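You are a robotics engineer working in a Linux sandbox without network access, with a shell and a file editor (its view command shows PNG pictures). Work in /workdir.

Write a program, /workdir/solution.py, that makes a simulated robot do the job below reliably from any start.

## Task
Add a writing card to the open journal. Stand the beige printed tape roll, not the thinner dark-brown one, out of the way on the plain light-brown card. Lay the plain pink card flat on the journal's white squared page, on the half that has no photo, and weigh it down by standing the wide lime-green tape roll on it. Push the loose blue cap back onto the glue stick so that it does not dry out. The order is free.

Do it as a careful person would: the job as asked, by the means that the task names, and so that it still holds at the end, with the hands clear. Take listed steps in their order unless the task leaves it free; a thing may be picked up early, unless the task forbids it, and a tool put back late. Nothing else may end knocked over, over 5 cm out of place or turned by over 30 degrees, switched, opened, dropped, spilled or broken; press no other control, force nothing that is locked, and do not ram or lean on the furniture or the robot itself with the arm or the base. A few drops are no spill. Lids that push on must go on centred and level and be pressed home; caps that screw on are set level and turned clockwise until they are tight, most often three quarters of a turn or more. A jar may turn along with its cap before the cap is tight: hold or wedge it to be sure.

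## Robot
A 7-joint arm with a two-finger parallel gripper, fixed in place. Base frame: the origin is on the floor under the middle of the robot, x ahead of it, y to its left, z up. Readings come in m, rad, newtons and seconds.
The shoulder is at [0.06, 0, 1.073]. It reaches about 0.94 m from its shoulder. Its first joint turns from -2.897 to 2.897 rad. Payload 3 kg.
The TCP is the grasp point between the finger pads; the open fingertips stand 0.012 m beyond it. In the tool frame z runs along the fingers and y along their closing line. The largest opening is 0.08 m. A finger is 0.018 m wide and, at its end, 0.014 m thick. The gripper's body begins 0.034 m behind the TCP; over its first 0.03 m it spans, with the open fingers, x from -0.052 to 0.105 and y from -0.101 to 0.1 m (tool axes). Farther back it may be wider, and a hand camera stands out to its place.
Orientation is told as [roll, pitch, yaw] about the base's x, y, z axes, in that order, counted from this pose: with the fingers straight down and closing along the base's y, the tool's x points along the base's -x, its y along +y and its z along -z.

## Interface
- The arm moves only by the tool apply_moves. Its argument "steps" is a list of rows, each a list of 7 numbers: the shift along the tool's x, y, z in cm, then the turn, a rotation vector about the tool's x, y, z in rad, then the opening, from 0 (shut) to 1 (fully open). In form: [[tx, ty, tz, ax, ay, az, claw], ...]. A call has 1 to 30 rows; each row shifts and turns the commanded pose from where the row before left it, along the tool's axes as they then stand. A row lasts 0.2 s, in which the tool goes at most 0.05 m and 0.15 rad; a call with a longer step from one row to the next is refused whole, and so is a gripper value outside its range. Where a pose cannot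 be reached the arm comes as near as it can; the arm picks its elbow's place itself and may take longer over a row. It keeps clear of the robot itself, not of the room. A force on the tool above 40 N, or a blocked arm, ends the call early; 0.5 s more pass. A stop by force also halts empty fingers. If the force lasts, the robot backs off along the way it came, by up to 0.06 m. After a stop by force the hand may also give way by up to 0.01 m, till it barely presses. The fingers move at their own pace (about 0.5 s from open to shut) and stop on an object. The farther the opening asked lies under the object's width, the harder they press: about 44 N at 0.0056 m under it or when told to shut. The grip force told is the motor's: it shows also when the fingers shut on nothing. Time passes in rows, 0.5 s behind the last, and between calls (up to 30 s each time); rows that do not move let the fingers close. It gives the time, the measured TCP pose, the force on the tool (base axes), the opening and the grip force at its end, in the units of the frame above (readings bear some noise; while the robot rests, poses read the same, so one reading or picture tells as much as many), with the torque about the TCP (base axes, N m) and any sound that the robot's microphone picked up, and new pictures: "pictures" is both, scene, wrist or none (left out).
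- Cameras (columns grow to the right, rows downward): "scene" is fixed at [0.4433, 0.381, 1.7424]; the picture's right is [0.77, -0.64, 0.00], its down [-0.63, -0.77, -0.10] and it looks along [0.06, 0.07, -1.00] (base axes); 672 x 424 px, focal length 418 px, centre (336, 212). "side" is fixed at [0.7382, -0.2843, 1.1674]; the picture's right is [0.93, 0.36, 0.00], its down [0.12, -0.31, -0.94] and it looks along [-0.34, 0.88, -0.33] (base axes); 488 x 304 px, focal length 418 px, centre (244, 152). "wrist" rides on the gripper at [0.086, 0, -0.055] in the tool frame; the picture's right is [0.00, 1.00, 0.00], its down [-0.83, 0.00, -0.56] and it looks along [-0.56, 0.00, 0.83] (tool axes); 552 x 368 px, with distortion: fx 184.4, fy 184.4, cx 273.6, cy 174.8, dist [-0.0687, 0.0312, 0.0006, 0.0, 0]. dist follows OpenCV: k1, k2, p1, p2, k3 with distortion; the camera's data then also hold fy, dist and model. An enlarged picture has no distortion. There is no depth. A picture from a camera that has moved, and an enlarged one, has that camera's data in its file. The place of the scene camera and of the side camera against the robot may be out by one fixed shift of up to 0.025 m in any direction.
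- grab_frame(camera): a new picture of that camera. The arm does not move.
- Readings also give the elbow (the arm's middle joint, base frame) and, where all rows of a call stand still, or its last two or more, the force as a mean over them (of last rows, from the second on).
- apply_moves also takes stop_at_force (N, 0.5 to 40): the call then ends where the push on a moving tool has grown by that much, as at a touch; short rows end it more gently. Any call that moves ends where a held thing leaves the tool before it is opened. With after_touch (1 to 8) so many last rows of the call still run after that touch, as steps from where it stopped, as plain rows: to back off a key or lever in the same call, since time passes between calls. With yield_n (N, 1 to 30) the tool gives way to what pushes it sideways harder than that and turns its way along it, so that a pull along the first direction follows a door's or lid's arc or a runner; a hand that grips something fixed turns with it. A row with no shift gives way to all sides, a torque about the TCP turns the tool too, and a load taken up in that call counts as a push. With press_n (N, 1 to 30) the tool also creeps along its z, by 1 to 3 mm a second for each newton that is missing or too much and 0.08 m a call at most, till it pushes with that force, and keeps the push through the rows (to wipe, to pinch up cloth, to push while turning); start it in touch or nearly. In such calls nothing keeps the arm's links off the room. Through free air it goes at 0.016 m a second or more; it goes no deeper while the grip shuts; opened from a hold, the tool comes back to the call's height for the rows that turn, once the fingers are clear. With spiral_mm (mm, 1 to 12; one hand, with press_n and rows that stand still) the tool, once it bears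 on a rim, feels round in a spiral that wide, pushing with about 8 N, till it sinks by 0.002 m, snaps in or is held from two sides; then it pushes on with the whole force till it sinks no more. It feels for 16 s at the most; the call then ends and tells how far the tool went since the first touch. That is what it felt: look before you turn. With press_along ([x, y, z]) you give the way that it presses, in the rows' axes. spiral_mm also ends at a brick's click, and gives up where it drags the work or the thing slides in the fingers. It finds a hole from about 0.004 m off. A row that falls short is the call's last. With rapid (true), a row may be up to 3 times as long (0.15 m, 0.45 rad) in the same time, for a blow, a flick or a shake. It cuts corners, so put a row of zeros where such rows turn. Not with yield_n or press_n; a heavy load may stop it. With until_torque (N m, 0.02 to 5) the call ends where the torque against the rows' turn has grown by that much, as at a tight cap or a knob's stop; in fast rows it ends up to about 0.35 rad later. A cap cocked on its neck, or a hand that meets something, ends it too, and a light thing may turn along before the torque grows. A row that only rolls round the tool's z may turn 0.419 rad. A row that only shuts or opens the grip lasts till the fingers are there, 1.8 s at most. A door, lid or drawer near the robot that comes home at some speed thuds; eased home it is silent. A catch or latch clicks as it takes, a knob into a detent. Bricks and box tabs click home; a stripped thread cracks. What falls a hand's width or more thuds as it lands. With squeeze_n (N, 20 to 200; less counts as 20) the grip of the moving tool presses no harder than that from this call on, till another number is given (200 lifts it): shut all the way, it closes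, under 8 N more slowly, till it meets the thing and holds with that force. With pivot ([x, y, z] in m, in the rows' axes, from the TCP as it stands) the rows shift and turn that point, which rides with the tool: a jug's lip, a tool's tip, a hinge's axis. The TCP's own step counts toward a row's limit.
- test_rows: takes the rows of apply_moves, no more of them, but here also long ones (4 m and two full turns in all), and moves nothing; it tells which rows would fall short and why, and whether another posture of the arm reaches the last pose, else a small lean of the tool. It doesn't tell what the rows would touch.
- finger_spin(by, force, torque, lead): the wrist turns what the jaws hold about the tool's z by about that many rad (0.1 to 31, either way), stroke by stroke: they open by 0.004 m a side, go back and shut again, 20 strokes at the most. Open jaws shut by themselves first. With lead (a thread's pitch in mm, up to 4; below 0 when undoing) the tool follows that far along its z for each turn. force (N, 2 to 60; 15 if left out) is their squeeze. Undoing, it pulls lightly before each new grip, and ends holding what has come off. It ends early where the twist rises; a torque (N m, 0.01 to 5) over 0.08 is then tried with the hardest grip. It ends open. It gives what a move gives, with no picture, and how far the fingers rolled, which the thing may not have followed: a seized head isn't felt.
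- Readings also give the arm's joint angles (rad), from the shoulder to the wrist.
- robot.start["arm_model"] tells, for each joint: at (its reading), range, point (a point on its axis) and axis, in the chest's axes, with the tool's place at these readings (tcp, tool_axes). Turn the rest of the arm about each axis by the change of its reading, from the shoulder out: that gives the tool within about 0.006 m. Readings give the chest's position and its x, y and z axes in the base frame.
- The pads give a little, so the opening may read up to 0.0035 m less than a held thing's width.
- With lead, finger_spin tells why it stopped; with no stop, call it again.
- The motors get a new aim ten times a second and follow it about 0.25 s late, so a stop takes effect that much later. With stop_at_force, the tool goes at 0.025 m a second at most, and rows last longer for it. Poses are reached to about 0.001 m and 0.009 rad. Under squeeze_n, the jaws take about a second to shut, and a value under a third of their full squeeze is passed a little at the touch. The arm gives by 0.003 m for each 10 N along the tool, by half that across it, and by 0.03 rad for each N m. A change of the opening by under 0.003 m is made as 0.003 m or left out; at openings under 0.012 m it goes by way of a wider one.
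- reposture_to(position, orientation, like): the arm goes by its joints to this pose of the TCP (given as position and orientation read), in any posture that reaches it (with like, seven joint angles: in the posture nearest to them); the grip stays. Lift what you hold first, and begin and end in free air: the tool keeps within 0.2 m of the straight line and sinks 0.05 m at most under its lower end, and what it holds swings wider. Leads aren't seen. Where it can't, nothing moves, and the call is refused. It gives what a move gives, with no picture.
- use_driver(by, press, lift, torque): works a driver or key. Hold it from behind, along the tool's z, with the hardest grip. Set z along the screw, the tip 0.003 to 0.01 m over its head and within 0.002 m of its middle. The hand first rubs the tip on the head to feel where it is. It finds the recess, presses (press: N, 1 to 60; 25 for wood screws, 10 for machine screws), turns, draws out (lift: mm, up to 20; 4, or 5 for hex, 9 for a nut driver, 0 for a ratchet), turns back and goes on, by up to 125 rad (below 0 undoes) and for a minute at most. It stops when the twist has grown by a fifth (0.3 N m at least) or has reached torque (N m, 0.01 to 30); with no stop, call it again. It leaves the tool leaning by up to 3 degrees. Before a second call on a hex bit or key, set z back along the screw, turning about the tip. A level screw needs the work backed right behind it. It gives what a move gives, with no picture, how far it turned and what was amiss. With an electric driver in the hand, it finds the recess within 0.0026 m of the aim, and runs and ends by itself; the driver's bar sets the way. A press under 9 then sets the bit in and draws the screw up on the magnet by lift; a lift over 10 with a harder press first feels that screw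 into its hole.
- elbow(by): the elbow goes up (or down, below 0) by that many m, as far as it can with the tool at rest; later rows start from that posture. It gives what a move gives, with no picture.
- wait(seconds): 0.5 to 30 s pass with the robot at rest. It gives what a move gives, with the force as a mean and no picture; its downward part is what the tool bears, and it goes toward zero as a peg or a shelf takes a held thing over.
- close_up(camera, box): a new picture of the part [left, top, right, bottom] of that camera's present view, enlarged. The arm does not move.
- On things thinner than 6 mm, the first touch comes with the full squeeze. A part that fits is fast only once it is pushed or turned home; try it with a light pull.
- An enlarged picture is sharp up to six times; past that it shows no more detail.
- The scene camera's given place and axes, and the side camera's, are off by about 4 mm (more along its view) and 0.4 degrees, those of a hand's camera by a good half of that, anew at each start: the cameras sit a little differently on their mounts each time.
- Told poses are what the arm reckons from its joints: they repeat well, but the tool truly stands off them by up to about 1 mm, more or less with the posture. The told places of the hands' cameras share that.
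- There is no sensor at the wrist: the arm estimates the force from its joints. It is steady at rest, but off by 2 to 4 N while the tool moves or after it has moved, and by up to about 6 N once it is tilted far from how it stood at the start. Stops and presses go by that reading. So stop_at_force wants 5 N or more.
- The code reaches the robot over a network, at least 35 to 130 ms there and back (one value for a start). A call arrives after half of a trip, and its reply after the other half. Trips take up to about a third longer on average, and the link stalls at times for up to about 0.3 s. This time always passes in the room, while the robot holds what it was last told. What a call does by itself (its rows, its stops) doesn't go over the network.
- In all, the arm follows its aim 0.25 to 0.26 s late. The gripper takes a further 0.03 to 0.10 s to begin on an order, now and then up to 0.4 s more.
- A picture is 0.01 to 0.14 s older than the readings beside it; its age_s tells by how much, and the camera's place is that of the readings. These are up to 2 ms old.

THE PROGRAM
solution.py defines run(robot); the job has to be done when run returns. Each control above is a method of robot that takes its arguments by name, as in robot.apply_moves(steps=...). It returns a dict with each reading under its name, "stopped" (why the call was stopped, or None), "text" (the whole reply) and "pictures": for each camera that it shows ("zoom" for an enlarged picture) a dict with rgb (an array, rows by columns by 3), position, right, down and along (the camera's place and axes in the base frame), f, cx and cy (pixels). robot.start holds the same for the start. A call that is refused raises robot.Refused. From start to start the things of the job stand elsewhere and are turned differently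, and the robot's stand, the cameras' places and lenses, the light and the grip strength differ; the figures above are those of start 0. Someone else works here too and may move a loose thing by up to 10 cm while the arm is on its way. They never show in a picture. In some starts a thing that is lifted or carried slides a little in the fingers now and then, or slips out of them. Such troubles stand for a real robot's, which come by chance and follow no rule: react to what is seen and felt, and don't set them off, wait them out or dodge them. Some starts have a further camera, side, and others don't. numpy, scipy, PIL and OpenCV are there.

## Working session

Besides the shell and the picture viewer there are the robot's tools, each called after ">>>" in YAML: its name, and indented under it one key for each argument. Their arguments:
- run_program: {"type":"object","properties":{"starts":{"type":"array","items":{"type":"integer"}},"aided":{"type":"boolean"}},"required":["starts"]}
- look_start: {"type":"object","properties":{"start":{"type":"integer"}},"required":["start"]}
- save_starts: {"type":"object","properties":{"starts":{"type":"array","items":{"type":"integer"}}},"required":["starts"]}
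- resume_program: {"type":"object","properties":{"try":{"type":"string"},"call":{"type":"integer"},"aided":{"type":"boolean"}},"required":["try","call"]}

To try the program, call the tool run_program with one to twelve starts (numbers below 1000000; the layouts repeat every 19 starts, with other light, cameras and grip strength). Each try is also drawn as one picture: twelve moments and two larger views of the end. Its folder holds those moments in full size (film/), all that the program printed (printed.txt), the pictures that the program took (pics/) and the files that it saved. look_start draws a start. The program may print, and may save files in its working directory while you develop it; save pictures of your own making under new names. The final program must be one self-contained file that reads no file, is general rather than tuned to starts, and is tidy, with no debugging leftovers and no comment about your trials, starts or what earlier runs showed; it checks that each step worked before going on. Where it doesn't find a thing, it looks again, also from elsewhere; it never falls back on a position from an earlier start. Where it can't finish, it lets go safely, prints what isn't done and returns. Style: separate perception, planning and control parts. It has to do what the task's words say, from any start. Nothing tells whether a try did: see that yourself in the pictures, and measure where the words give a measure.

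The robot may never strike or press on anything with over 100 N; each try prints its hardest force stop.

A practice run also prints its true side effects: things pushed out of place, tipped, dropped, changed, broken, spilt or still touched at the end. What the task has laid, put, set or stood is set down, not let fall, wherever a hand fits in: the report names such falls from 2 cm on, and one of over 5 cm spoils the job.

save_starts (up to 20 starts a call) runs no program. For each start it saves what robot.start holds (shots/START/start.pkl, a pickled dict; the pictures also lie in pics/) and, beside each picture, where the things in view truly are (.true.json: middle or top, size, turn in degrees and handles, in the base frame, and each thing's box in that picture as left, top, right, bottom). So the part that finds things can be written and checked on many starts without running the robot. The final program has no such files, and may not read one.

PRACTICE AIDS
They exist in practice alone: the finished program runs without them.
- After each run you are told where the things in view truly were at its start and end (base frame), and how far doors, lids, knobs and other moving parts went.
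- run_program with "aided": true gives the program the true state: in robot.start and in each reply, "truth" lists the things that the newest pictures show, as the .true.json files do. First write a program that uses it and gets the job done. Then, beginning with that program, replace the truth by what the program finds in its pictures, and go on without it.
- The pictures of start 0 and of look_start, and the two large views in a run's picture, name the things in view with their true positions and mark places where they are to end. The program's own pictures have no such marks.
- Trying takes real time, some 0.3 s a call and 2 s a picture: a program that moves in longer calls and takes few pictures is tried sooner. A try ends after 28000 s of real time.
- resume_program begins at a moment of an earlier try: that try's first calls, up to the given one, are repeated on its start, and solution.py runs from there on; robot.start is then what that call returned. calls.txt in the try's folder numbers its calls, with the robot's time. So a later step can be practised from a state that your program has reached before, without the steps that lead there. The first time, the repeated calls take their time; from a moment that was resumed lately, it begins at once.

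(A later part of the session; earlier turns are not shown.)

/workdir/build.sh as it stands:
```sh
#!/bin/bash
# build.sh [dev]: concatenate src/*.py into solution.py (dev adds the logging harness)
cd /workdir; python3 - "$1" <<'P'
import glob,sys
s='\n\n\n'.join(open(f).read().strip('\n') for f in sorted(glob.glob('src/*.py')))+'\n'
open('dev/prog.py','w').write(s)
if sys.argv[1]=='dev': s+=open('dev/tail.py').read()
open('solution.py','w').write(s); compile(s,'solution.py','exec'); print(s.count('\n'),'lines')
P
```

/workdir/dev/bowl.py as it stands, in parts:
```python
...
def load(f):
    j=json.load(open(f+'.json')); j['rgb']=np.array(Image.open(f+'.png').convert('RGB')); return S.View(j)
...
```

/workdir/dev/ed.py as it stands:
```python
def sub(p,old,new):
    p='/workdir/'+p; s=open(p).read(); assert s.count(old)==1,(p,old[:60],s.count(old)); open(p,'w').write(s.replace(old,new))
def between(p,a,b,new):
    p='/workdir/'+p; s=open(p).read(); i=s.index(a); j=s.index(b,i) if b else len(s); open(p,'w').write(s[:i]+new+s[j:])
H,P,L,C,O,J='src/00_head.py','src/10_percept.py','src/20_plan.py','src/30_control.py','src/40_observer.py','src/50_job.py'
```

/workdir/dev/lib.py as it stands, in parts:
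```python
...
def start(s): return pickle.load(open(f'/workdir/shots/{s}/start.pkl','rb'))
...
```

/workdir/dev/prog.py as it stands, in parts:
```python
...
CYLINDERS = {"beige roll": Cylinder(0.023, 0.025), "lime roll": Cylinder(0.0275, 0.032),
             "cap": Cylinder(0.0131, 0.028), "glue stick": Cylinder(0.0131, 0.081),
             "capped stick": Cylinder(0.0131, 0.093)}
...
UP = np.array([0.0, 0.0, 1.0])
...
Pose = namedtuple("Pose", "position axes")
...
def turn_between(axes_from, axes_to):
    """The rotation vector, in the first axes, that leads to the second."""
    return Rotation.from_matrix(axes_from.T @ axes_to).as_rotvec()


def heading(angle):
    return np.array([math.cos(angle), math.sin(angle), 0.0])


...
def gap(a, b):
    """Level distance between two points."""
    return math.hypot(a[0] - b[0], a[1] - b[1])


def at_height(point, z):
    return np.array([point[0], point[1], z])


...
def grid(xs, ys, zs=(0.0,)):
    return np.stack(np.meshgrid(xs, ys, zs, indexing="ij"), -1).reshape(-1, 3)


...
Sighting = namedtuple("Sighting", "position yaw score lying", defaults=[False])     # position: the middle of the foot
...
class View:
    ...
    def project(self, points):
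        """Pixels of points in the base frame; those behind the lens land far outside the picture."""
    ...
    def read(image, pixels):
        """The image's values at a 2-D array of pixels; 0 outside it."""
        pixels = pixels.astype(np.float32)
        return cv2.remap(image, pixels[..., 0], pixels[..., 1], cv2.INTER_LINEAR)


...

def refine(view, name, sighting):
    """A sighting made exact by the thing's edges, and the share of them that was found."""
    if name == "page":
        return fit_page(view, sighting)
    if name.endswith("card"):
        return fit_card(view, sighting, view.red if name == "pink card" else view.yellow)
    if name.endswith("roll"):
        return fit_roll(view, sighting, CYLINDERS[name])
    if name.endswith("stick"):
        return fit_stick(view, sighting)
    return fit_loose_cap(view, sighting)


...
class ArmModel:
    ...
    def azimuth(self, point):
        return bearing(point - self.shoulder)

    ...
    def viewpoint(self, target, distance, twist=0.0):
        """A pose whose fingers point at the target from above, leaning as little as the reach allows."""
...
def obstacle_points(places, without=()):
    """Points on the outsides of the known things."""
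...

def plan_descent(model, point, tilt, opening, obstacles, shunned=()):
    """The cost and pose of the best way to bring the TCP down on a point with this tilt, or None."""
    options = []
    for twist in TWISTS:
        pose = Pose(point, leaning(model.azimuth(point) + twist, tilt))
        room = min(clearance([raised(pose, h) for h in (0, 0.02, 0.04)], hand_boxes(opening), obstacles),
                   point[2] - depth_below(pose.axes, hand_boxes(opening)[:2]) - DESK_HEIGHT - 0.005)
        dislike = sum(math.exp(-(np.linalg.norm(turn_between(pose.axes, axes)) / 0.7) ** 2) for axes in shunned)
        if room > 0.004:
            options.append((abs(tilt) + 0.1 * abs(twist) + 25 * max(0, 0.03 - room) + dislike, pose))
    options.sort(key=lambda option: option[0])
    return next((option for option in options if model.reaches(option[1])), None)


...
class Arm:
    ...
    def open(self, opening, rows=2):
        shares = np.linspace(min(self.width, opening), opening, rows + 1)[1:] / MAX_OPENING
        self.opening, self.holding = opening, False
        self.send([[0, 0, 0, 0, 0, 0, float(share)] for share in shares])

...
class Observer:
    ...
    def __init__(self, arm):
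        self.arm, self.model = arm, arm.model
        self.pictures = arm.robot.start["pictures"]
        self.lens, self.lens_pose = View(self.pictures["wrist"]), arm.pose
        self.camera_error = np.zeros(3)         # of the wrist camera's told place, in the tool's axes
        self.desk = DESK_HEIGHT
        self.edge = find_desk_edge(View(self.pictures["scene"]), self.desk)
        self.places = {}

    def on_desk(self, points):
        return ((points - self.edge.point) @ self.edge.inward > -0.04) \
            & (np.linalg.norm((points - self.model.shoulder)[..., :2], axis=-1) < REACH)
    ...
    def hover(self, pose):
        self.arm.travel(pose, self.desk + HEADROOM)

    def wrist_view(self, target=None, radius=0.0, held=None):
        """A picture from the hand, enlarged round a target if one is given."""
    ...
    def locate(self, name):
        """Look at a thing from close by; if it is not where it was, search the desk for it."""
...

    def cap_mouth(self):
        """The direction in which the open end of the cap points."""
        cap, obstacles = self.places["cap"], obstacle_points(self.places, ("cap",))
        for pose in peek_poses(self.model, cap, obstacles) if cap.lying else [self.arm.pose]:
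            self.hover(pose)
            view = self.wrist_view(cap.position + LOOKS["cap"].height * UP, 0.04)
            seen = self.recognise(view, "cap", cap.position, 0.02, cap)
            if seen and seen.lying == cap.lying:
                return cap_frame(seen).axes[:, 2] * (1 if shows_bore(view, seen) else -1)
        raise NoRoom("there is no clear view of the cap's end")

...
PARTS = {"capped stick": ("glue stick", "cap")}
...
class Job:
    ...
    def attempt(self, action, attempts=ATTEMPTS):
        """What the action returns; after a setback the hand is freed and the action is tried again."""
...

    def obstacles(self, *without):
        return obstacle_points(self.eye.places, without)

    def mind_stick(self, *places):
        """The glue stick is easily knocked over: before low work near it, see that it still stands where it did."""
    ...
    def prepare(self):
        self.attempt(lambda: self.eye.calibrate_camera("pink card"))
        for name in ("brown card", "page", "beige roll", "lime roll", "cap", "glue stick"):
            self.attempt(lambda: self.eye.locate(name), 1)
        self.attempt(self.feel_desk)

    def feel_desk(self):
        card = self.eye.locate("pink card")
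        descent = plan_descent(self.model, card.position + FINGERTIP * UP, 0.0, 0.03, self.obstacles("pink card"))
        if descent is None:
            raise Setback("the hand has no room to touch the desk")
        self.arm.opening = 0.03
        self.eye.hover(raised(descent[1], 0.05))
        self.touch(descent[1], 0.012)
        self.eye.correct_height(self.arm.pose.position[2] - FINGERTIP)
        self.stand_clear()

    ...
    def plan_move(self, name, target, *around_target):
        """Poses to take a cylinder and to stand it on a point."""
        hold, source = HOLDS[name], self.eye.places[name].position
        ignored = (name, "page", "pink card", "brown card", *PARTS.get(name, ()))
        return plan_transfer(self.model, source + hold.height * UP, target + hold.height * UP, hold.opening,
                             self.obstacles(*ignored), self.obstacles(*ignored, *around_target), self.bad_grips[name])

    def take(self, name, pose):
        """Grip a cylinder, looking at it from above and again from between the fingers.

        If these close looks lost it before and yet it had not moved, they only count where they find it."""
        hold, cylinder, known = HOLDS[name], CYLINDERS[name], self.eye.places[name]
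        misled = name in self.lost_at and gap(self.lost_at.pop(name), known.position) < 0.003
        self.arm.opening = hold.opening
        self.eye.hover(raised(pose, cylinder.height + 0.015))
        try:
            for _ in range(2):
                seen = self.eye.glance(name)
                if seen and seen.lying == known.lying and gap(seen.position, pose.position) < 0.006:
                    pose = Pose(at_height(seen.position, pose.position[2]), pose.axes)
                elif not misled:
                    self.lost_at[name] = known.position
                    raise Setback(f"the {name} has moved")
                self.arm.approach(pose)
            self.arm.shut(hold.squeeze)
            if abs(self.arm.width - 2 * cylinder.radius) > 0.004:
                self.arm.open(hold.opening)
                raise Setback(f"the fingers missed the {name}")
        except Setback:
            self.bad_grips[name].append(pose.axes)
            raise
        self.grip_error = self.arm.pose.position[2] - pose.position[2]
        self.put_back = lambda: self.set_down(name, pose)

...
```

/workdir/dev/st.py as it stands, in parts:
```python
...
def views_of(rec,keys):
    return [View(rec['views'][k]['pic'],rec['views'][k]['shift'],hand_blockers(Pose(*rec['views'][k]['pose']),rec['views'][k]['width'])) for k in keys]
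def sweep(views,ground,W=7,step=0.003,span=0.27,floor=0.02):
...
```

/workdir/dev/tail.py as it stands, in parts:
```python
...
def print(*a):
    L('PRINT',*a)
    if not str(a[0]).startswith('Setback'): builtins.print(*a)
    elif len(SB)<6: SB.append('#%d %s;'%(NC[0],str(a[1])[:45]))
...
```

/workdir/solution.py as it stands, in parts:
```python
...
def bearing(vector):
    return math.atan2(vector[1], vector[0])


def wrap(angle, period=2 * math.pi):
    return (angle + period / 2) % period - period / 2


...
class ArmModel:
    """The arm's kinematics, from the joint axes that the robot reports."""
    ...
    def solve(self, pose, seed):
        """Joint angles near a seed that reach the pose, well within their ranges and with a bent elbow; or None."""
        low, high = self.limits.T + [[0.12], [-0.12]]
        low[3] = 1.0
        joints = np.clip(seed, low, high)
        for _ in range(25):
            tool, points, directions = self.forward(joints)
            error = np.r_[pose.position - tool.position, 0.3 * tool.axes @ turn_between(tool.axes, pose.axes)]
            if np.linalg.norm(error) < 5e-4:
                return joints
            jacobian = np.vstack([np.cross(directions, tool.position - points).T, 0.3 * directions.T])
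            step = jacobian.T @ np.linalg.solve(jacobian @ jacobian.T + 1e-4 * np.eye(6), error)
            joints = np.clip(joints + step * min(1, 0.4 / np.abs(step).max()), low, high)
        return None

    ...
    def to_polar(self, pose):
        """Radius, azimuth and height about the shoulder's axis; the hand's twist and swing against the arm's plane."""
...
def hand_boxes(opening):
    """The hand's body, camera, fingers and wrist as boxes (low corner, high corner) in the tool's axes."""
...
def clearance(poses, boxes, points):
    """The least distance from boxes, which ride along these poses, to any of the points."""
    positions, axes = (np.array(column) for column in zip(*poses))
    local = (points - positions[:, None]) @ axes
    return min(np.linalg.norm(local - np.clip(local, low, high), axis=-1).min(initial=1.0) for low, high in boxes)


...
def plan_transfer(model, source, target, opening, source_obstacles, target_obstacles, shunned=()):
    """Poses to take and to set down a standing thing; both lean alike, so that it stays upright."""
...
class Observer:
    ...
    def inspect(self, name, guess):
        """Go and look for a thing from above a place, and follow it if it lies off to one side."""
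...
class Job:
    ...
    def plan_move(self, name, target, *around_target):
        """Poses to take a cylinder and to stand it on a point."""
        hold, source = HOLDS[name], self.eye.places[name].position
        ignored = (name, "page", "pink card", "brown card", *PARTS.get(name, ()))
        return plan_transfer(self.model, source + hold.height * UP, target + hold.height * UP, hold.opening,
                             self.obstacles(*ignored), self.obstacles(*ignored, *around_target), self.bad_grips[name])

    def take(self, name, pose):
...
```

View /workdir/dev/st.png

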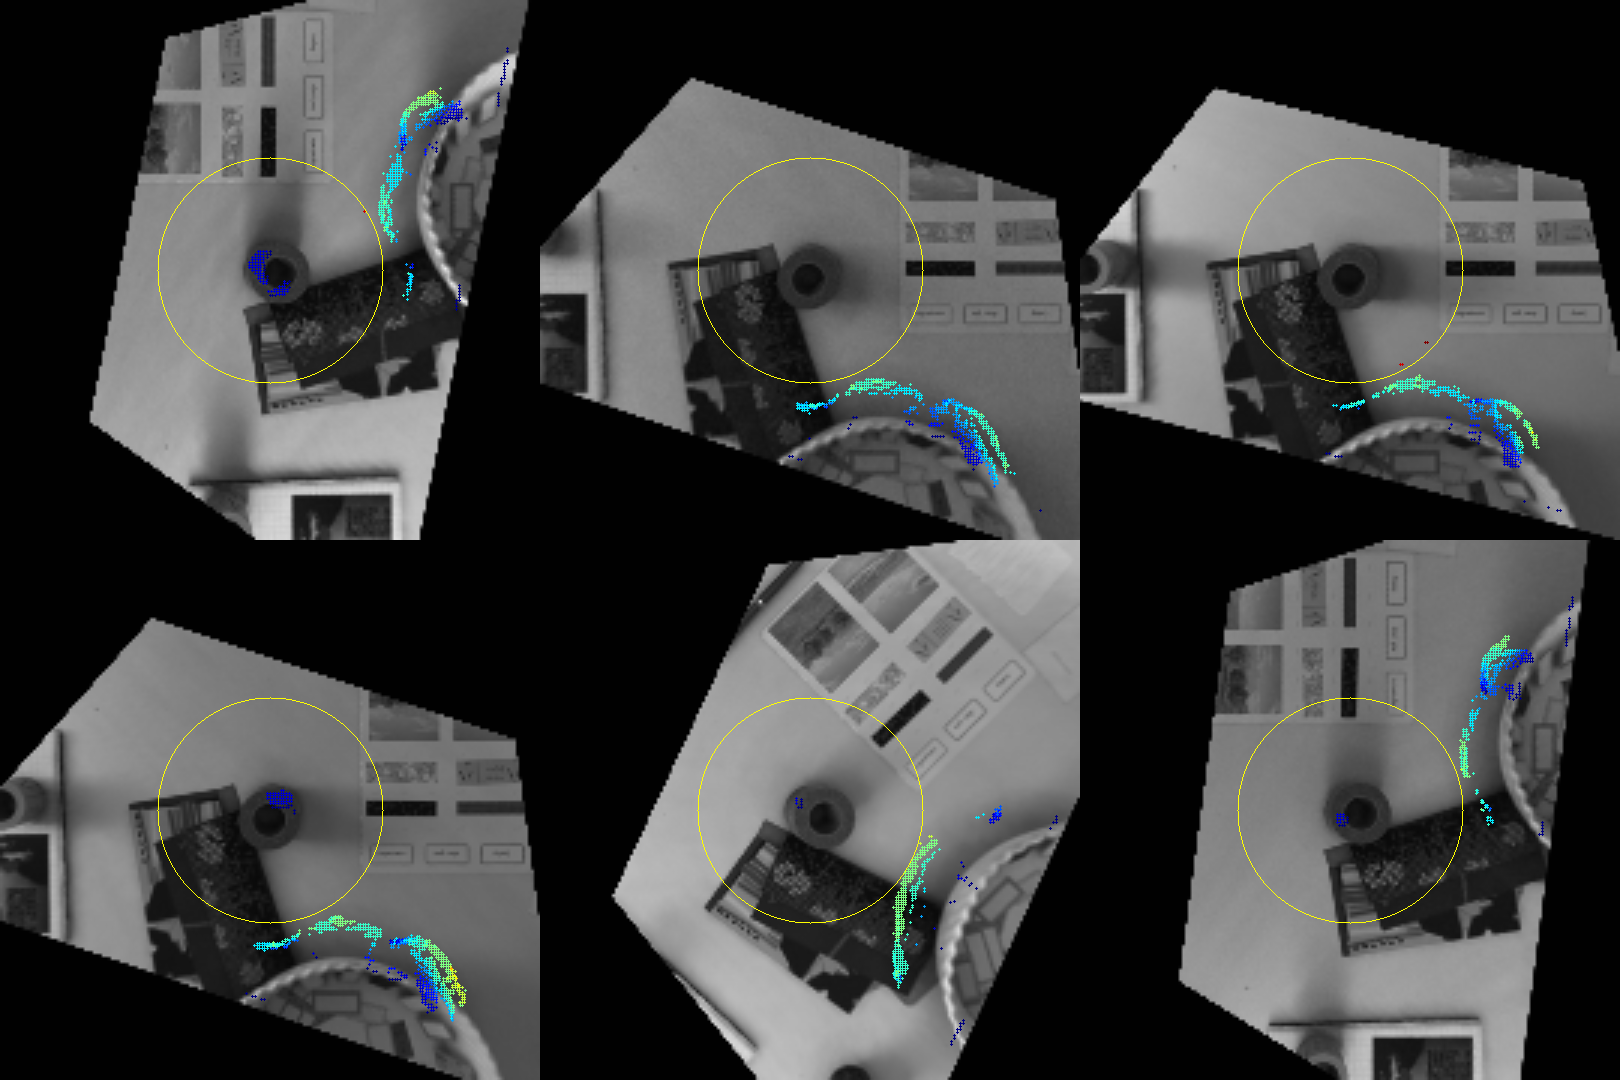

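```bash
cd /workdir; cat > dev/st2.py <<'E'
import sys; sys.path.insert(0,'dev')
from st import *
def tall2(views,ground,thr=0.7,marg=0.15,low_h=0.03,k=3,**kw):
    feet,rays,heights,sc,ok,a=sweep(views,ground,**kw)
    best=sc.argmax(0); top=sc.max(0); h=heights[best]
    low=np.where(heights[:,None,None]<h-0.017,np.where(ok,sc,1),-1).max(0)
    H=np.where((top>thr)&(top-low>marg)&(best<len(heights)-1),h,0).astype(np.float32)
    H=cv2.medianBlur(H,k)
    m=H>low_h-1e-4
    return (feet+H[...,None]*rays)[m],a,H
if __name__=='__main__':
    keys=sys.argv[1].split(','); kw=eval(sys.argv[2]) if len(sys.argv)>2 else {}
    rows=[]
    for f in sorted(glob.glob('runs/065_*/stereo.pkl')):
        tiles=[];out=[]
        for rec in pickle.load(open(f,'rb')):
            g=at_height(rec['place'][0],rec['desk']); vs=views_of(rec,keys)
            P,a,H=tall2(vs,g,**kw)
            im=np.clip(np.exp(a)*1.2,0,255).astype(np.uint8); im=np.dstack([im]*3)
            im=cv2.resize(im,(324,324))
            for p in P:
                c=cv2.applyColorMap(np.uint8([[np.clip((p[2]-g[2]-0.03)/0.07,0,1)*255]]),cv2.COLORMAP_JET)[0,0][::-1]
                cv2.circle(im,(int((p[1]-g[1]+0.27)*600),int((p[0]-g[0]+0.27)*600)),1,[int(x) for x in c],-1)
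            cv2.circle(im,(162,162),68,(255,255,0),1)
            tiles.append(im)
            known=np.array([v[0] for n,v in rec['places'].items() if n in CYLINDERS])
            Q=P[np.linalg.norm((P[:,None]-known)[...,:2],axis=-1).min(1)>0.045]
            d=np.linalg.norm((Q-g)[:,:2],axis=1); out.append('%d/%d/%d'%((d<0.10).sum(),(d<0.135).sum(),len(Q)))
        print(f[9:19],out); rows.append(np.hstack(tiles))
    Image.fromarray(np.vstack(rows[:4])).save('dev/st.png')
E
for k in base,side,down base,side,back base,side,back,down; do for o in "{}" "dict(k=5)" "dict(k=5,floor=0.03,W=9)"; do echo $k $o; python3 dev/st2.py $k "$o"; done; done;  python3 dev/st2.py base,side,back "dict(k=5)" >/dev/null
```

```text
base,side,down {}
start1026/ ['0/84/497', '0/0/0', '0/0/0', '0/0/0', '0/0/4']
start302/s ['0/117/470', '0/0/0', '0/0/0', '0/0/0', '0/0/0']
start310/s ['0/117/543', '0/0/0', '0/0/0', '0/0/0', '0/0/0']
start311/s ['0/112/592', '0/0/13', '0/0/0', '0/0/0', '0/0/0']
start313/s ['0/186/470', '0/0/0', '0/0/0', '0/0/0', '0/0/0']
start316/s ['0/74/350', '0/0/39', '0/0/0', '0/0/0', '0/0/0']
base,side,down dict(k=5)
start1026/ ['0/80/439', '0/0/0', '0/0/0', '0/0/0', '0/0/0']
start302/s ['0/79/378', '0/0/0', '0/0/0', '0/0/0', '0/0/0']
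start310/s ['0/93/468', '0/0/0', '0/0/0', '0/0/0', '0/0/0']
start311/s ['0/86/457', '0/0/0', '0/0/0', '0/0/0', '0/0/0']
start313/s ['0/186/448', '0/0/0', '0/0/0', '0/0/0', '0/0/0']
start316/s ['0/55/225', '0/0/35', '0/0/0', '0/0/0', '0/0/0']
base,side,down dict(k=5,floor=0.03,W=9)
start1026/ ['0/61/301', '0/0/0', '0/0/0', '0/0/0', '0/0/0']
start302/s ['0/65/305', '0/0/0', '0/0/0', '0/0/0', '0/0/0']
start310/s ['0/70/315', '0/0/0', '0/0/0', '0/0/0', '0/0/0']
start311/s ['0/59/348', '0/0/0', '0/0/0', '0/0/0', '0/0/0']
start313/s ['0/160/402', '0/0/0', '0/0/0', '0/0/0', '0/0/0']
start316/s ['0/15/137', '0/0/17', '0/0/0', '0/0/0', '0/0/0']
base,side,back {}
start1026/ ['0/86/626', '0/0/0', '0/0/0', '0/0/0', '0/0/0']
start302/s ['0/103/726', '0/0/0', '0/0/0', '0/0/0', '0/0/0']
start310/s ['0/87/652', '0/0/0', '0/0/0', '0/0/0', '0/0/0']
start311/s ['0/133/1002', '0/0/17', '0/0/0', '0/0/0', '0/0/0']
start313/s ['0/182/488', '0/0/0', '0/0/0', '0/0/0', '0/0/0']
start316/s ['0/81/542', '0/0/49', '0/0/0', '0/0/0', '0/0/10']
base,side,back dict(k=5)
start1026/ ['0/82/616', '0/0/0', '0/0/0', '0/0/0', '0/0/0']
start302/s ['0/88/725', '0/0/0', '0/0/0', '0/0/0', '0/0/0']
start310/s ['0/85/638', '0/0/0', '0/0/0', '0/0/0', '0/0/0']
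start311/s ['0/114/1059', '0/0/1', '0/0/0', '0/0/0', '0/0/0']
start313/s ['0/178/464', '0/0/0', '0/0/0', '0/0/0', '0/0/0']
start316/s ['0/61/530', '0/0/46', '0/0/0', '0/0/0', '0/0/0']
base,side,back dict(k=5,floor=0.03,W=9)
start1026/ ['0/50/453', '0/0/0', '0/0/0', '0/0/0', '0/0/0']
start302/s ['0/52/597', '0/0/0', '0/0/0', '0/0/0', '0/0/0']
start310/s ['0/66/500', '0/0/0', '0/0/0', '0/0/0', '0/0/0']
start311/s ['0/83/887', '0/0/0', '0/0/0', '0/0/0', '0/0/0']
start313/s ['0/111/362', '0/0/0', '0/0/0', '0/0/0', '0/0/0']
start316/s ['0/32/465', '0/0/21', '0/0/0', '0/0/0', '0/0/0']
base,side,back,down {}
start1026/ ['0/91/587', '0/0/0', '0/0/0', '0/0/0', '0/0/0']
start302/s ['0/102/729', '0/0/0', '0/0/0', '0/0/0', '0/0/0']
start310/s ['0/115/657', '0/0/0', '0/0/0', '0/0/0', '0/0/0']
start311/s ['0/113/888', '0/0/20', '0/0/0', '0/0/0', '0/0/0']
start313/s ['0/192/471', '0/0/0', '0/0/0', '0/0/0', '0/0/0']
start316/s ['0/92/488', '0/0/33', '0/0/0', '0/0/0', '0/0/0']
base,side,back,down dict(k=5)
start1026/ ['0/78/507', '0/0/0', '0/0/0', '0/0/0', '0/0/0']
start302/s ['0/87/678', '0/0/0', '0/0/0', '0/0/0', '0/0/0']
start310/s ['0/91/623', '0/0/0', '0/0/0', '0/0/0', '0/0/0']
start311/s ['0/98/865', '0/0/1', '0/0/0', '0/0/0', '0/0/0']
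start313/s ['0/190/438', '0/0/0', '0/0/0', '0/0/0', '0/0/0']
start316/s ['0/80/452', '0/0/30', '0/0/0', '0/0/0', '0/0/0']
base,side,back,down dict(k=5,floor=0.03,W=9)
start1026/ ['0/56/404', '0/0/0', '0/0/0', '0/0/0', '0/0/0']
start302/s ['0/56/500', '0/0/0', '0/0/0', '0/0/0', '0/0/0']
start310/s ['0/74/473', '0/0/0', '0/0/0', '0/0/0', '0/0/0']
start311/s ['0/86/692', '0/0/0', '0/0/0', '0/0/0', '0/0/0']
start313/s ['0/172/425', '0/0/0', '0/0/0', '0/0/0', '0/0/0']
start316/s ['0/28/307', '0/0/13', '0/0/0', '0/0/0', '0/0/0']
```

View /workdir/dev/st.png

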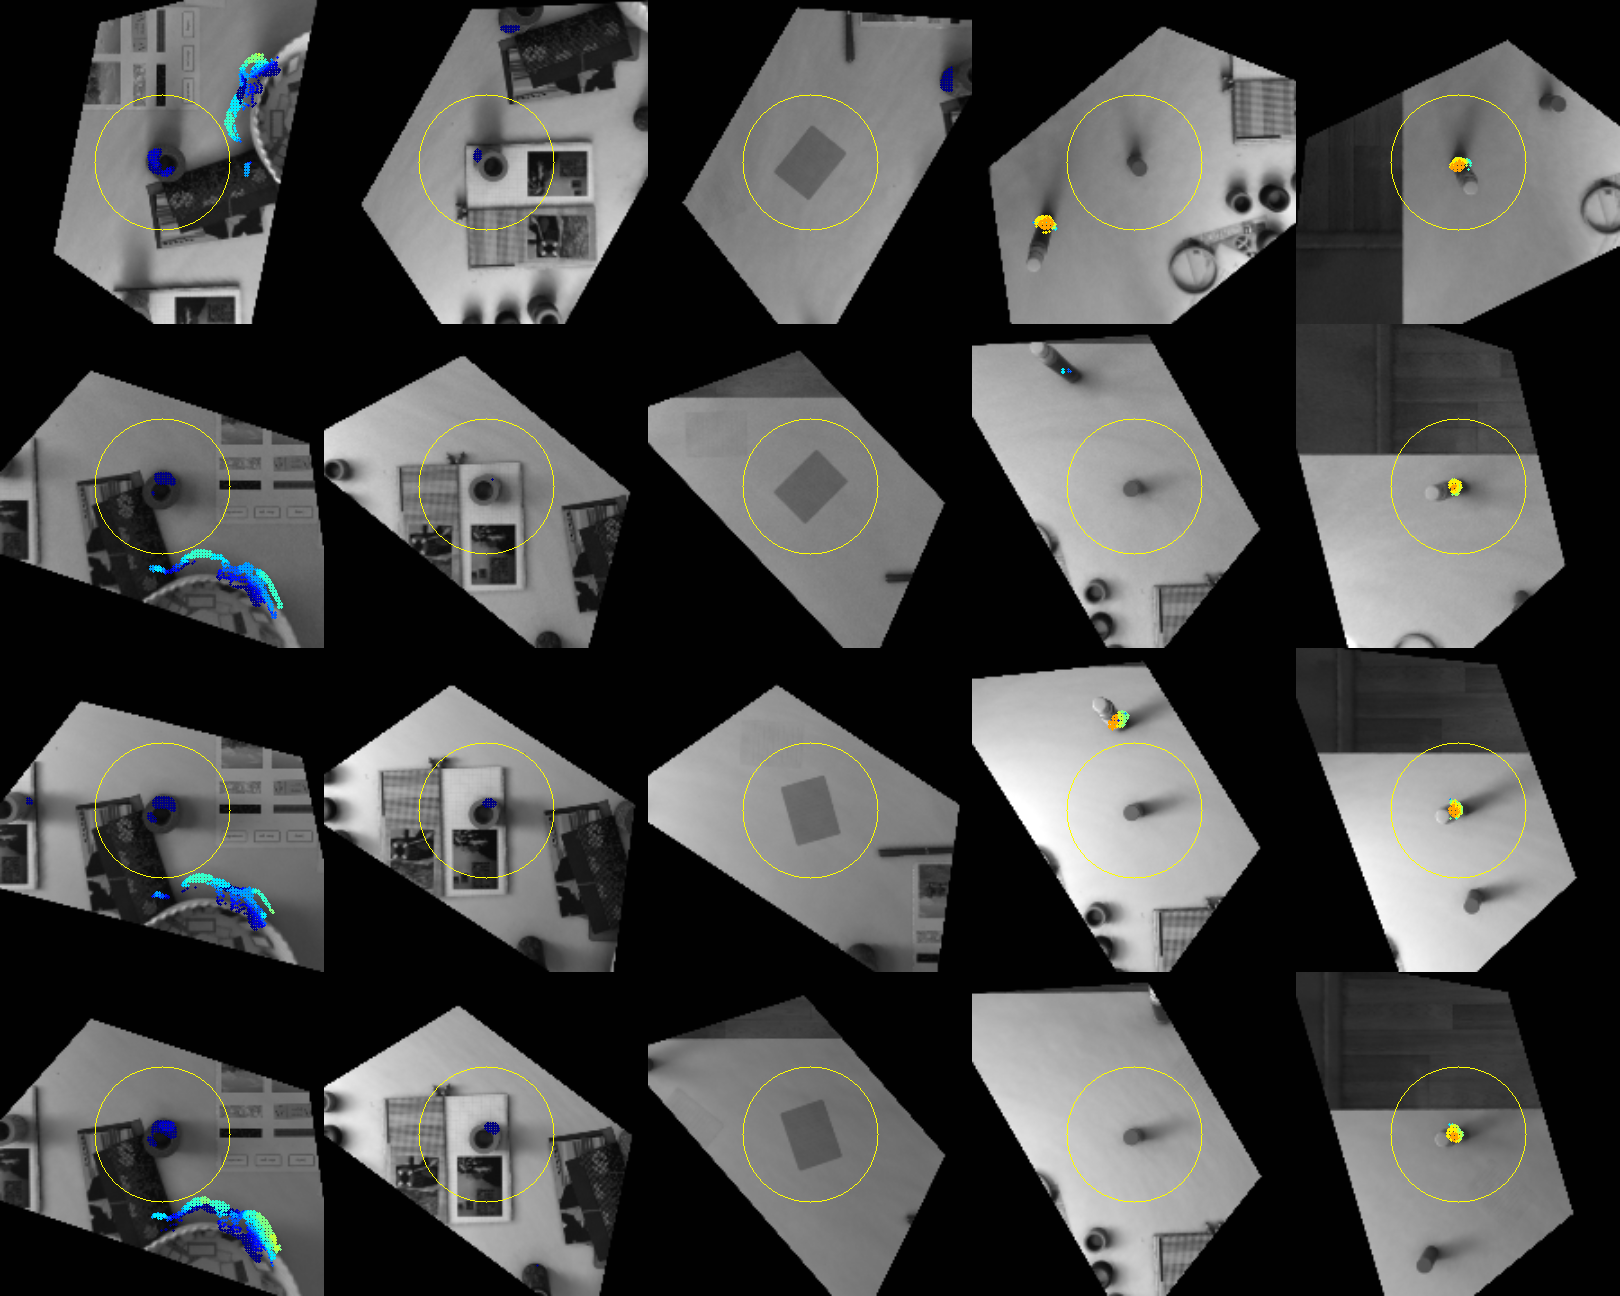

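```bash
cd /workdir; PYTHONPATH=dev python3 - <<'E'
from ed import *
sub(P,'''def refine(view, name, sighting):''','''def find_standing(views, ground):
    """Points on whatever stands up from the desk round a spot on it.

    Each ray of the first view is followed up from the desk, to the height at which the other views agree with it."""
    span, heights, window = np.arange(-0.27, 0.27, 0.003), np.arange(0, 0.125, 0.005), (7, 7)
    feet = (ground + grid(span, span)).reshape(len(span), len(span), 3)
    rays = (views[0].origin - feet) / (views[0].origin[2] - ground[2])

    def patches(view, points):
        """Round each point: the tones, their mean and their spread, which is not a number where they are hidden."""
        pixels = view.project(points)
        tones = view.read(view.light, pixels)
        mean = cv2.blur(tones, window)
        spread = np.sqrt(np.abs(cv2.blur(tones ** 2, window) - mean ** 2) + 0.02 ** 2)
        return tones, mean, np.where(cv2.blur(view.read(view.clear, pixels), window) > 0.99, spread, np.nan)

    def likeness(a, b):
        return (cv2.blur(a[0] * b[0], window) - a[1] * b[1]) / (a[2] * b[2])

    first = patches(views[0], feet)
    scores = np.mean([[likeness(first, patches(view, feet + h * rays)) for h in heights] for view in views[1:]], 0)
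    best, top = heights[np.nan_to_num(scores).argmax(0)], np.nan_to_num(scores).max(0)
    lower = np.where(heights[:, None, None] < best - 0.017, scores, -1).max(0)
    tops = cv2.medianBlur(np.float32(best * ((top > 0.7) & (top - lower > 0.15) & (best < heights[-1]))), 5)
    return (feet + tops[..., None] * rays)[tops > 0.032]


def refine(view, name, sighting):''')
sub(O,'''        self.places = {}

''','''        self.places = {}
        self.surveyed, self.bystanders = [], np.empty((0, 3))       # spots; points on other things that stand there

''')
sub(O,'''    def cap_mouth(self):
        """The direction in which the open end of the cap points."""
        cap, obstacles = self.places["cap"], obstacle_points(self.places, ("cap",))
''','''    def survey(self, spot):
        """Map what else stands round a spot, from three places of the hand high above it."""
        ground = at_height(spot, self.desk)
        pose = self.model.viewpoint(ground, 0.27)
        if pose is None or any(gap(spot, other) < 0.03 for other in self.surveyed):
            return
        views = []
        for shift in (0 * UP, 0.05 * pose.axes[:, 1], -0.05 * heading(self.model.azimuth(spot))):
            self.hover(Pose(pose.position + shift, pose.axes))
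            views.append(self.wrist_view(ground, 0.2))
        self.surveyed.append(spot)
        points = np.vstack([self.bystanders, find_standing(views, ground)])
        self.bystanders = apart_from(np.unique(np.round(points / 0.005), axis=0) * 0.005, self.places)

    def obstacles(self, *without):
        """Points on all that has been seen on the desk, but for the named things."""
        self.bystanders = apart_from(self.bystanders, self.places)
        return np.vstack([obstacle_points(self.places, without), self.bystanders])

    def cap_mouth(self):
        """The direction in which the open end of the cap points."""
        cap, obstacles = self.places["cap"], self.obstacles("cap")
''')
sub(L,'''def plan_descent(''','''def apart_from(points, places):
    """Those of the points that do not belong to one of the known cylinders."""
    for name in CYLINDERS.keys() & places.keys():
        points = points[np.hypot(*(points - places[name].position).T[:2]) > CYLINDERS[name].radius + 0.022]
    return points


def plan_descent(''')
sub(L,'''        dislike = sum(math.exp(-(np.linalg.norm(turn_between(pose.axes, axes)) / 0.7) ** 2) for axes in shunned)
''','''        dislike = sum(math.exp(-(np.linalg.norm(turn_between(pose.axes, other.axes)) / 0.7) ** 2)
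                      for other in shunned if gap(other.position, point) < 0.025)
''')
sub(J,'self.bad_grips[name].append(pose.axes)','self.bad_grips[name].append(pose)')
sub(J,'''    def obstacles(self, *without):
        return obstacle_points(self.eye.places, without)

''','')
s=open(J).read().replace('self.obstacles(','self.eye.obstacles('); open(J,'w').write(s)
sub(J,'''            self.attempt(lambda: self.eye.locate(name), 1)
''','''            self.attempt(lambda: self.eye.survey(self.eye.locate(name).position), 1)
''')
sub(J,'''        ignored = (name, "page", "pink card", "brown card", *PARTS.get(name, ()))
''','''        ignored = (name, "page", "pink card", "brown card", *PARTS.get(name, ()))
        for spot in (target, source):
            self.eye.survey(spot)
''')
E
./build.sh; awk 'length>120{print FILENAME": "FNR": "$0}' src/*.py; cat > dev/st3.py <<'E'
import sys; sys.path.insert(0,'dev')
from st import *
rows=[]
for f in sorted(glob.glob('runs/065_*/stereo.pkl')):
    out=[]
    for rec in pickle.load(open(f,'rb')):
        g=at_height(rec['place'][0],rec['desk']); vs=views_of(rec,['base','side','back'])
        t=time.time(); P=find_standing(vs,g); t=time.time()-t
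        Q=apart_from(np.unique(np.round(P/0.005),axis=0)*0.005,{k:Sighting(*v) for k,v in rec['places'].items()})
        d=np.linalg.norm((Q-g)[:,:2],axis=1); out.append('%d/%d/%d z%.3f'%((d<0.10).sum(),(d<0.135).sum(),len(Q),Q[:,2].max(initial=0)))
    print(f[9:19],out,round(t,2))
E
python3 dev/st3.py
```

```text
1904 lines
src/50_job.py: 158:                              self.eye.obstacles(*ignored), self.eye.obstacles(*ignored, *around_target), self.bad_grips[name])
start1026/ ['0/30/230 z0.820', '0/0/0 z0.000', '0/0/0 z0.000', '0/0/0 z0.000', '0/0/0 z0.000'] 0.14
start302/s ['0/30/283 z0.810', '0/0/0 z0.000', '0/0/0 z0.000', '0/0/0 z0.000', '0/0/0 z0.000'] 0.12
start310/s ['0/34/240 z0.815', '0/0/0 z0.000', '0/0/0 z0.000', '0/0/0 z0.000', '0/0/0 z0.000'] 0.13
start311/s ['0/45/369 z0.820', '0/0/0 z0.000', '0/0/0 z0.000', '0/0/0 z0.000', '0/0/0 z0.000'] 0.13
start313/s ['0/61/137 z0.815', '0/0/0 z0.000', '0/0/0 z0.000', '0/0/0 z0.000', '0/0/0 z0.000'] 0.13
start316/s ['0/26/191 z0.815', '0/0/19 z0.810', '0/0/0 z0.000', '0/0/0 z0.000', '0/0/0 z0.000'] 0.13
```

```bash
cd /workdir; PYTHONPATH=dev python3 - <<'E'
from ed import *
sub(J,'''        return plan_transfer(self.model, source + hold.height * UP, target + hold.height * UP, hold.opening,
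                             self.eye.obstacles(*ignored), self.eye.obstacles(*ignored, *around_target), self.bad_grips[name])
''','''        obstacles = self.eye.obstacles(*ignored), self.eye.obstacles(*ignored, *around_target)
        return plan_transfer(self.model, source + hold.height * UP, target + hold.height * UP, hold.opening,
                             *obstacles, self.bad_grips[name])
''')
E
./build.sh; awk 'length>120' solution.py; cat > dev/st4.py <<'E'
import sys; sys.path.insert(0,'dev')
from st import *
for n in (1026,302,313):
    f=f'runs/065_start{n}/stereo.pkl'
    model=ArmModel(pickle.load(open(f'shots/{n%19}/start.pkl','rb')))
    rec=pickle.load(open(f,'rb'))[0]
    g=at_height(rec['place'][0],rec['desk']); P=find_standing(views_of(rec,['base','side','back']),g)
    places={k:Sighting(*v) for k,v in rec['places'].items()}
    Q=apart_from(np.unique(np.round(P/0.005),axis=0)*0.005,places)
    page=places['page'].position+0.004*UP
    out=heading(model.azimuth(g)); side=np.cross(UP,out)
    print(n,'r',round(gap(g,model.shoulder),3),'rim dir',round(wrap(bearing(Q[np.argmin(np.hypot(*(Q-g).T[:2]))]-g)-bearing(out)),2))
    for a in (0.09,0.07,0.05,0.03,0,-0.03):
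        row=[]
        for b in (0.09,0.06,0.03,0,-0.03,-0.06,-0.09):
            p=g+a*out+b*side
            if math.hypot(a,b)>0.101: row.append(' '*20); continue
            near=np.hypot(*(Q-p).T[:2]).min()
            R=apart_from(Q,{'lime roll':Sighting(p,0,0)})
            try:
                take,put=plan_transfer(model,p+0.025*UP,page+0.025*UP,0.08,R,R)
                pol=model.to_polar(take); tilt=math.asin(take.axes[2,0])
                row.append('%3d:tw%5.2f t%4.1f %2d '%(near*1000,pol[3],tilt,1000*clearance([take],hand_boxes(0.08),R)))
            except NoRoom: row.append('%3d: NO ROOM        '%(near*1000))
        print('%5.2f'%a,'|'.join(row))
E
python3 dev/st4.py
```

```text
1905 lines
1026 r 0.745 rim dir 0.65
 0.09                     |                    | 36: NO ROOM        | 52:tw 0.25 t-0.4 10 | 67:tw 0.25 t-0.4 13 |                    |                    
 0.07                     | 30:tw 0.50 t-0.3 14 | 48:tw 0.50 t-0.3 13 | 71:tw 0.50 t-0.3 22 | 83:tw 0.50 t-0.3 31 |102:tw 0.00 t-0.3 26 |                    
 0.05                     | 46:tw 0.25 t-0.2  9 | 64:tw 0.75 t-0.2 20 | 84:tw 0.50 t-0.2 32 |100:tw 0.50 t-0.2 43 |117:tw 0.25 t-0.2 34 |                    
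 0.03  58:tw 0.00 t-0.2 16 | 64:tw 0.25 t-0.2 22 | 79:tw 0.25 t-0.2 30 | 98:tw 0.25 t-0.2 35 |118:tw 0.25 t-0.2 39 |133:tw 0.00 t-0.2 36 |152:tw 0.00 t-0.2 58 
 0.00  88:tw 0.00 t-0.2 44 | 93:tw 0.00 t-0.2 47 |104:tw 0.00 t-0.2 47 |121:tw 0.00 t-0.2 45 |140:tw 0.00 t-0.2 45 |158:tw 0.00 t-0.2 58 |175:tw 0.00 t-0.2 77 
-0.03 118:tw 0.00 t-0.2 74 |122:tw 0.00 t-0.2 77 |131:tw 0.00 t-0.2 77 |145:tw 0.00 t-0.2 74 |164:tw 0.00 t-0.2 73 |183:tw 0.00 t-0.2 82 |199:tw 0.00 t-0.2 98 
302 r 0.655 rim dir 0.75
 0.09                     |                    | 40:tw 1.25 t-0.1  4 | 51:tw 1.00 t 0.0  4 | 72:tw 1.00 t 0.0 22 |                    |                    
 0.07                     | 28:tw 0.75 t-0.2  8 | 51:tw 0.75 t-0.1  4 | 68:tw 0.75 t 0.0 16 | 85:tw 0.75 t 0.0 34 |108:tw 0.75 t 0.0 50 |                    
 0.05                     | 44:tw 0.50 t-0.1  4 | 63:tw 0.50 t 0.0  7 | 87:tw 0.75 t 0.0 29 |101:tw 0.50 t 0.0 31 |121:tw 0.50 t 0.0 42 |                    
 0.03  52:tw 0.00 t-0.1  4 | 62:tw 0.25 t 0.0 10 | 78:tw 0.50 t 0.0 24 | 99:tw 0.50 t 0.0 38 |118:tw 0.50 t 0.0 49 |135:tw 0.00 t 0.0 37 |156:tw 0.00 t 0.0 46 
 0.00  81:tw 0.00 t 0.0 28 | 90:tw 0.00 t 0.0 30 |102:tw 0.00 t 0.0 29 |120:tw 0.25 t 0.0 51 |141:tw 0.00 t 0.0 34 |159:tw 0.00 t 0.0 52 |177:tw 0.00 t 0.0 72 
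-0.03 110:tw 0.00 t 0.0 58 |118:tw 0.00 t 0.0 60 |129:tw 0.00 t 0.0 59 |143:tw 0.00 t 0.0 57 |162:tw 0.00 t 0.0 62 |184:tw 0.00 t 0.0 73 |201:tw 0.00 t 0.0 93 
313 r 0.838 rim dir -0.05
 0.09                     |                    | 28: NO ROOM        | 21: NO ROOM        | 22: NO ROOM        |                    |                    
 0.07                     | 59: NO ROOM        | 46: NO ROOM        | 41: NO ROOM        | 42: NO ROOM        | 45: NO ROOM        |                    
 0.05                     | 76: NO ROOM        | 65: NO ROOM        | 60: NO ROOM        | 61: NO ROOM        | 64: NO ROOM        |                    
 0.03 109: NO ROOM        | 94: NO ROOM        | 85: NO ROOM        | 80: NO ROOM        | 81: NO ROOM        | 83: NO ROOM        | 94: NO ROOM        
 0.00 134:tw 2.75 t 0.5 67 |122:tw 3.00 t 0.4 45 |114:tw 3.00 t 0.4 44 |110:tw 3.00 t 0.4 41 |111:tw 3.00 t 0.4 38 |113:tw 3.00 t 0.4 39 |121:tw 2.75 t 0.5 39 
-0.03 161:tw 0.00 t-0.3 90 |151:tw 0.00 t-0.2 90 |144:tw 0.00 t-0.2 94 |140:tw 0.00 t-0.2 96 |141:tw 0.00 t-0.2 95 |143:tw 0.00 t-0.2 92 |149:tw 0.00 t-0.3 91 
```

```bash
cd /workdir; cat > dev/mv.py <<'E'
import sys,glob,re,pickle,json,math
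sys.path.insert(0,'.')
import numpy as np
from solution import *
print('layout radii (beige, kraft, pink, page, lime, stick, cap)')
for n in range(19):
    m=ArmModel(pickle.load(open(f'shots/{n}/start.pkl','rb')))
    T={}
    for s in range(n,79,19):
        for f in glob.glob(f'shots/{s}/pics/*.true.json'):
            for t in json.load(open(f))['things']: T[t['name']]=t.get('centre',t.get('top'))
    ks=['vintage label tape roll','kraft journalling card','pink journalling card','squared page lower half','wide lime tape roll','glue stick','glue cap']
    print(n,m.shoulder.round(2),[round(gap(T[k],m.shoulder),2) for k in ks],end=' | ' if n%2==0 else '\n')
print()
seen=set()
for f in sorted(glob.glob('runs/*/log.txt')):
    last={};phase={}
    txt=open(f).read().splitlines()
    start=int(f.split('start')[1].split('/')[0])
    hold=False
    for i,l in enumerate(txt):
        w=re.search(r" w ([\d.]+)",l)
        mm=re.match(r"\s+SEE|\s+#\d+ SEE (\w+ ?\w*?) \[\s*([-\d.]+)\s+([-\d.]+)",l)
        if l.startswith('take'): phase[l[5:].strip()]=True
        if l.startswith('slide_card'): phase['pink card']=True
        if mm and mm.group(1):
            n=mm.group(1); p=np.array([float(mm.group(2)),float(mm.group(3))])
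            if n in last and np.linalg.norm(p-last[n])>0.015 and n not in phase.get('_held',()) and 'err' in l:
                if (start,n) not in seen and not any(x.startswith('carry '+n) or x.startswith('set_down '+n) for x in txt[:i]) and not (n=='pink card' and phase.get(n)):
                    seen.add((start,n)); r0,r1=gap(last[n],[0.06,0]),gap(p,[0.06,0])
                    print(f[5:18],n,'d %.3f r %.3f -> %.3f'%(np.linalg.norm(p-last[n]),r0,r1))
            last[n]=p
E
python3 dev/mv.py
```

```text
layout radii (beige, kraft, pink, page, lime, stick, cap)
0 [0.06 0.   1.07] [0.79, 0.56, 0.48, 0.81, 0.75, 0.78, 0.77] | 1 [0.06 0.   1.07] [0.81, 0.57, 0.45, 0.81, 0.75, 0.8, 0.77]Traceback (most recent call last):
  File "/workdir/dev/mv.py", line 13, in <module>
    print(n,m.shoulder.round(2),[round(gap(T[k],m.shoulder),2) for k in ks],end=' | ' if n%2==0 else '\n')
                                           ~^^^
KeyError: 'glue cap'
```

```bash
cd /workdir; sed -i 's/round(gap(T\[k\],m.shoulder),2) for k in ks/round(gap(T[k],m.shoulder),2) if k in T else None for k in ks/' dev/mv.py; python3 dev/mv.py
```

```text
layout radii (beige, kraft, pink, page, lime, stick, cap)
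0 [0.06 0.   1.07] [0.79, 0.56, 0.48, 0.81, 0.75, 0.78, 0.77] | 1 [0.06 0.   1.07] [0.81, 0.57, 0.45, 0.81, 0.75, 0.8, 0.77]
2 [0.06 0.   1.07] [0.75, 0.39, 0.51, 0.75, 0.66, 0.79, None] | 3 [ 0.06 -0.    1.07] [0.76, 0.46, 0.44, 0.76, 0.81, 0.72, 0.61]
4 [0.06 0.   1.07] [0.82, 0.53, 0.56, 0.81, 0.75, 0.73, 0.77] | 5 [0.06 0.   1.07] [0.79, 0.52, 0.51, 0.79, 0.74, 0.64, 0.74]
6 [ 0.06 -0.    1.07] [0.73, 0.44, 0.4, 0.72, 0.64, 0.68, 0.72] | 7 [0.06 0.   1.07] [0.76, 0.45, 0.61, 0.75, 0.66, 0.64, None]
8 [0.06 0.   1.07] [0.76, 0.47, 0.57, 0.75, 0.66, 0.65, None] | 9 [ 0.06 -0.    1.07] [0.77, 0.49, 0.41, 0.76, 0.84, 0.58, 0.57]
10 [0.06 0.   1.07] [0.8, 0.51, 0.5, 0.81, 0.75, 0.61, 0.77] | 11 [0.06 0.   1.07] [0.78, 0.48, 0.48, 0.79, 0.74, 0.72, 0.74]
12 [0.06 0.   1.07] [0.78, 0.49, 0.51, 0.79, 0.74, 0.59, 0.74] | 13 [0.06 0.   1.07] [0.72, 0.43, 0.42, 0.74, 0.68, 0.55, 0.71]
14 [0.06 0.   1.07] [0.68, 0.45, 0.38, 0.7, 0.63, 0.59, 0.68] | 15 [0.06 0.   1.07] [0.76, 0.42, 0.42, 0.76, 0.73, 0.6, 0.7]
16 [ 0.06 -0.    1.07] [0.79, 0.42, 0.45, 0.79, 0.74, 0.73, 0.74] | 17 [ 0.06 -0.    1.07] [0.75, 0.42, 0.5, 0.75, 0.66, 0.79, 0.76]
18 [ 0.06 -0.    1.07] [0.77, 0.54, 0.57, 0.79, 0.74, 0.78, 0.74] | 
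016_start9/lo pink card d 0.094 r 0.413 -> 0.426
021_start9/lo lime roll d 0.016 r 0.836 -> 0.820
026_start202/ lime roll d 0.024 r 0.737 -> 0.714
027_start209/ pink card d 0.088 r 0.474 -> 0.549
027_start212/ pink card d 0.096 r 0.437 -> 0.423
027_start214/ beige roll d 0.031 r 0.792 -> 0.784
033_start218/ pink card d 0.089 r 0.414 -> 0.380
033_start223/ beige roll d 0.031 r 0.683 -> 0.690
038_start302/ pink card d 0.036 r 0.503 -> 0.479
038_start303/ pink card d 0.044 r 0.567 -> 0.547
038_start304/ lime roll d 0.019 r 0.745 -> 0.727
038_start306/ pink card d 0.087 r 0.515 -> 0.601
038_start308/ beige roll d 0.029 r 0.817 -> 0.805
039_start311/ beige roll d 0.031 r 0.759 -> 0.737
039_start313/ lime roll d 0.086 r 0.838 -> 0.785
```

```bash
cd /workdir; cat > dev/reach.py <<'E'
import sys,pickle,math
sys.path.insert(0,'.')
import numpy as np
from solution import *
m=ArmModel(pickle.load(open('shots/9/start.pkl','rb')))
print(m.limits.round(2).tolist())
import solution,inspect,textwrap
for bend in (1.0,0.85,0.7):
    src=textwrap.dedent(inspect.getsource(solution.ArmModel.solve)) if bend==1.0 else src
    ns=dict(vars(solution)); exec(src.replace('low[3] = 1.0',f'low[3] = {bend}'),ns); ArmModel.solve=ns['solve']
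    out=[]
    for tilt in np.arange(-7,6)/10:
        rmax=None
        for r in np.arange(0.7,0.98,0.005):
            p=at_height(m.shoulder+r*heading(1.1),0.775)
            if plan_descent(m,p,tilt,0.08,np.empty((0,3))): rmax=round(r,3)
        out.append(f'{tilt}:{rmax}')
    print(bend,' '.join(out))
    print('   viewpoints',[max([round(r,2) for r in np.arange(0.7,1.0,0.01) if m.viewpoint(at_height(m.shoulder+r*heading(1.1),0.75),d)]) for d in (0.15,0.27)])
E
python3 dev/reach.py; grep -h -A1 "plan_move lime" runs/039_start313/log.txt runs/0{21,27,33,38}_*/log.txt | grep -e '->' | sort | uniq -c | sort -k3 | tail -12
```

```text
[[-2.86, 2.86], [-1.73, 1.73], [-2.86, 2.86], [0.1, 3.04], [-2.86, 2.86], [-0.58, 3.12], [-3.65, 2.08]]
1.0 -0.7:0.865 -0.6:0.86 -0.5:0.85 -0.4:0.84 -0.3:0.825 -0.2:0.81 -0.1:0.795 0.0:0.775 0.1:0.795 0.2:0.81 0.3:0.825 0.4:0.84 0.5:None
   viewpoints [np.float64(0.98), np.float64(1.0)]
0.85 -0.7:0.875 -0.6:0.87 -0.5:0.86 -0.4:0.85 -0.3:0.835 -0.2:0.82 -0.1:0.805 0.0:0.785 0.1:0.805 0.2:0.82 0.3:0.84 0.4:0.85 0.5:None
   viewpoints [np.float64(0.99), np.float64(1.0)]
0.7 -0.7:0.885 -0.6:0.88 -0.5:0.87 -0.4:0.86 -0.3:0.845 -0.2:0.83 -0.1:0.815 0.0:0.795 0.1:0.815 0.2:0.83 0.3:0.845 0.4:0.86 0.5:None
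   viewpoints [np.float64(1.0), np.float64(1.0)]
      1   -> [array([ 0.81,  1.01,  0.77,  0.  , -0.  , -0.2 ]), array([ 0.76,  0.68,  0.78,  0.  , -0.  , -0.2 ])]
      1   -> [array([ 0.81,  1.01,  0.78,  0.  ,  0.  , -0.2 ]), array([ 0.76,  0.69,  0.78,  0.  ,  0.  , -0.2 ])]
      1   -> [array([ 0.81,  1.01,  0.78,  0.  , -0.  , -0.2 ]), array([ 0.76,  0.68,  0.78,  0.  ,  0.  , -0.2 ])]
      1   -> [array([ 0.84,  1.1 ,  0.78,  0.  ,  0.  , -0.4 ]), array([ 0.76,  0.82,  0.78,  0.  ,  0.  , -0.4 ])]
      1   -> [array([ 0.84,  1.1 ,  0.78,  2.5 , -0.3 , -0.4 ]), array([ 0.76,  0.81,  0.78, -1.5 ,  0.5 ,  0.04])]
      3   -> [array([ 0.84,  1.1 ,  0.78,  3.  , -0.06, -0.4 ]), array([ 0.76,  0.81,  0.78, -1.5 ,  0.4 ,  0.03])]
      1   -> [array([ 0.84,  1.1 ,  0.78,  3.  , -0.06, -0.4 ]), array([ 0.76,  0.82,  0.78, -1.5 ,  0.4 ,  0.03])]
      1   -> [array([ 0.84,  1.13,  0.77,  0.  , -0.  , -0.4 ]), array([ 0.75,  0.82,  0.78,  0.  ,  0.  , -0.4 ])]
      1   -> [array([ 0.84,  1.13,  0.77,  3.  , -0.06, -0.4 ]), array([ 0.75,  0.82,  0.78, -1.5 ,  0.4 ,  0.03])]
      1   -> [array([ 0.84,  1.13,  0.77,  3.  , -0.06, -0.4 ]), array([ 0.76,  0.81,  0.78, -1.5 ,  0.4 ,  0.03])]
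      1   -> [array([ 0.84,  1.13,  0.77,  3.  , -0.06, -0.4 ]), array([ 0.76,  0.82,  0.78, -1.5 ,  0.4 ,  0.03])]
      9   -> [array([ 0.84,  1.13,  0.78,  3.  , -0.06, -0.4 ]), array([ 0.76,  0.81,  0.78, -1.5 ,  0.4 ,  0.03])]
```

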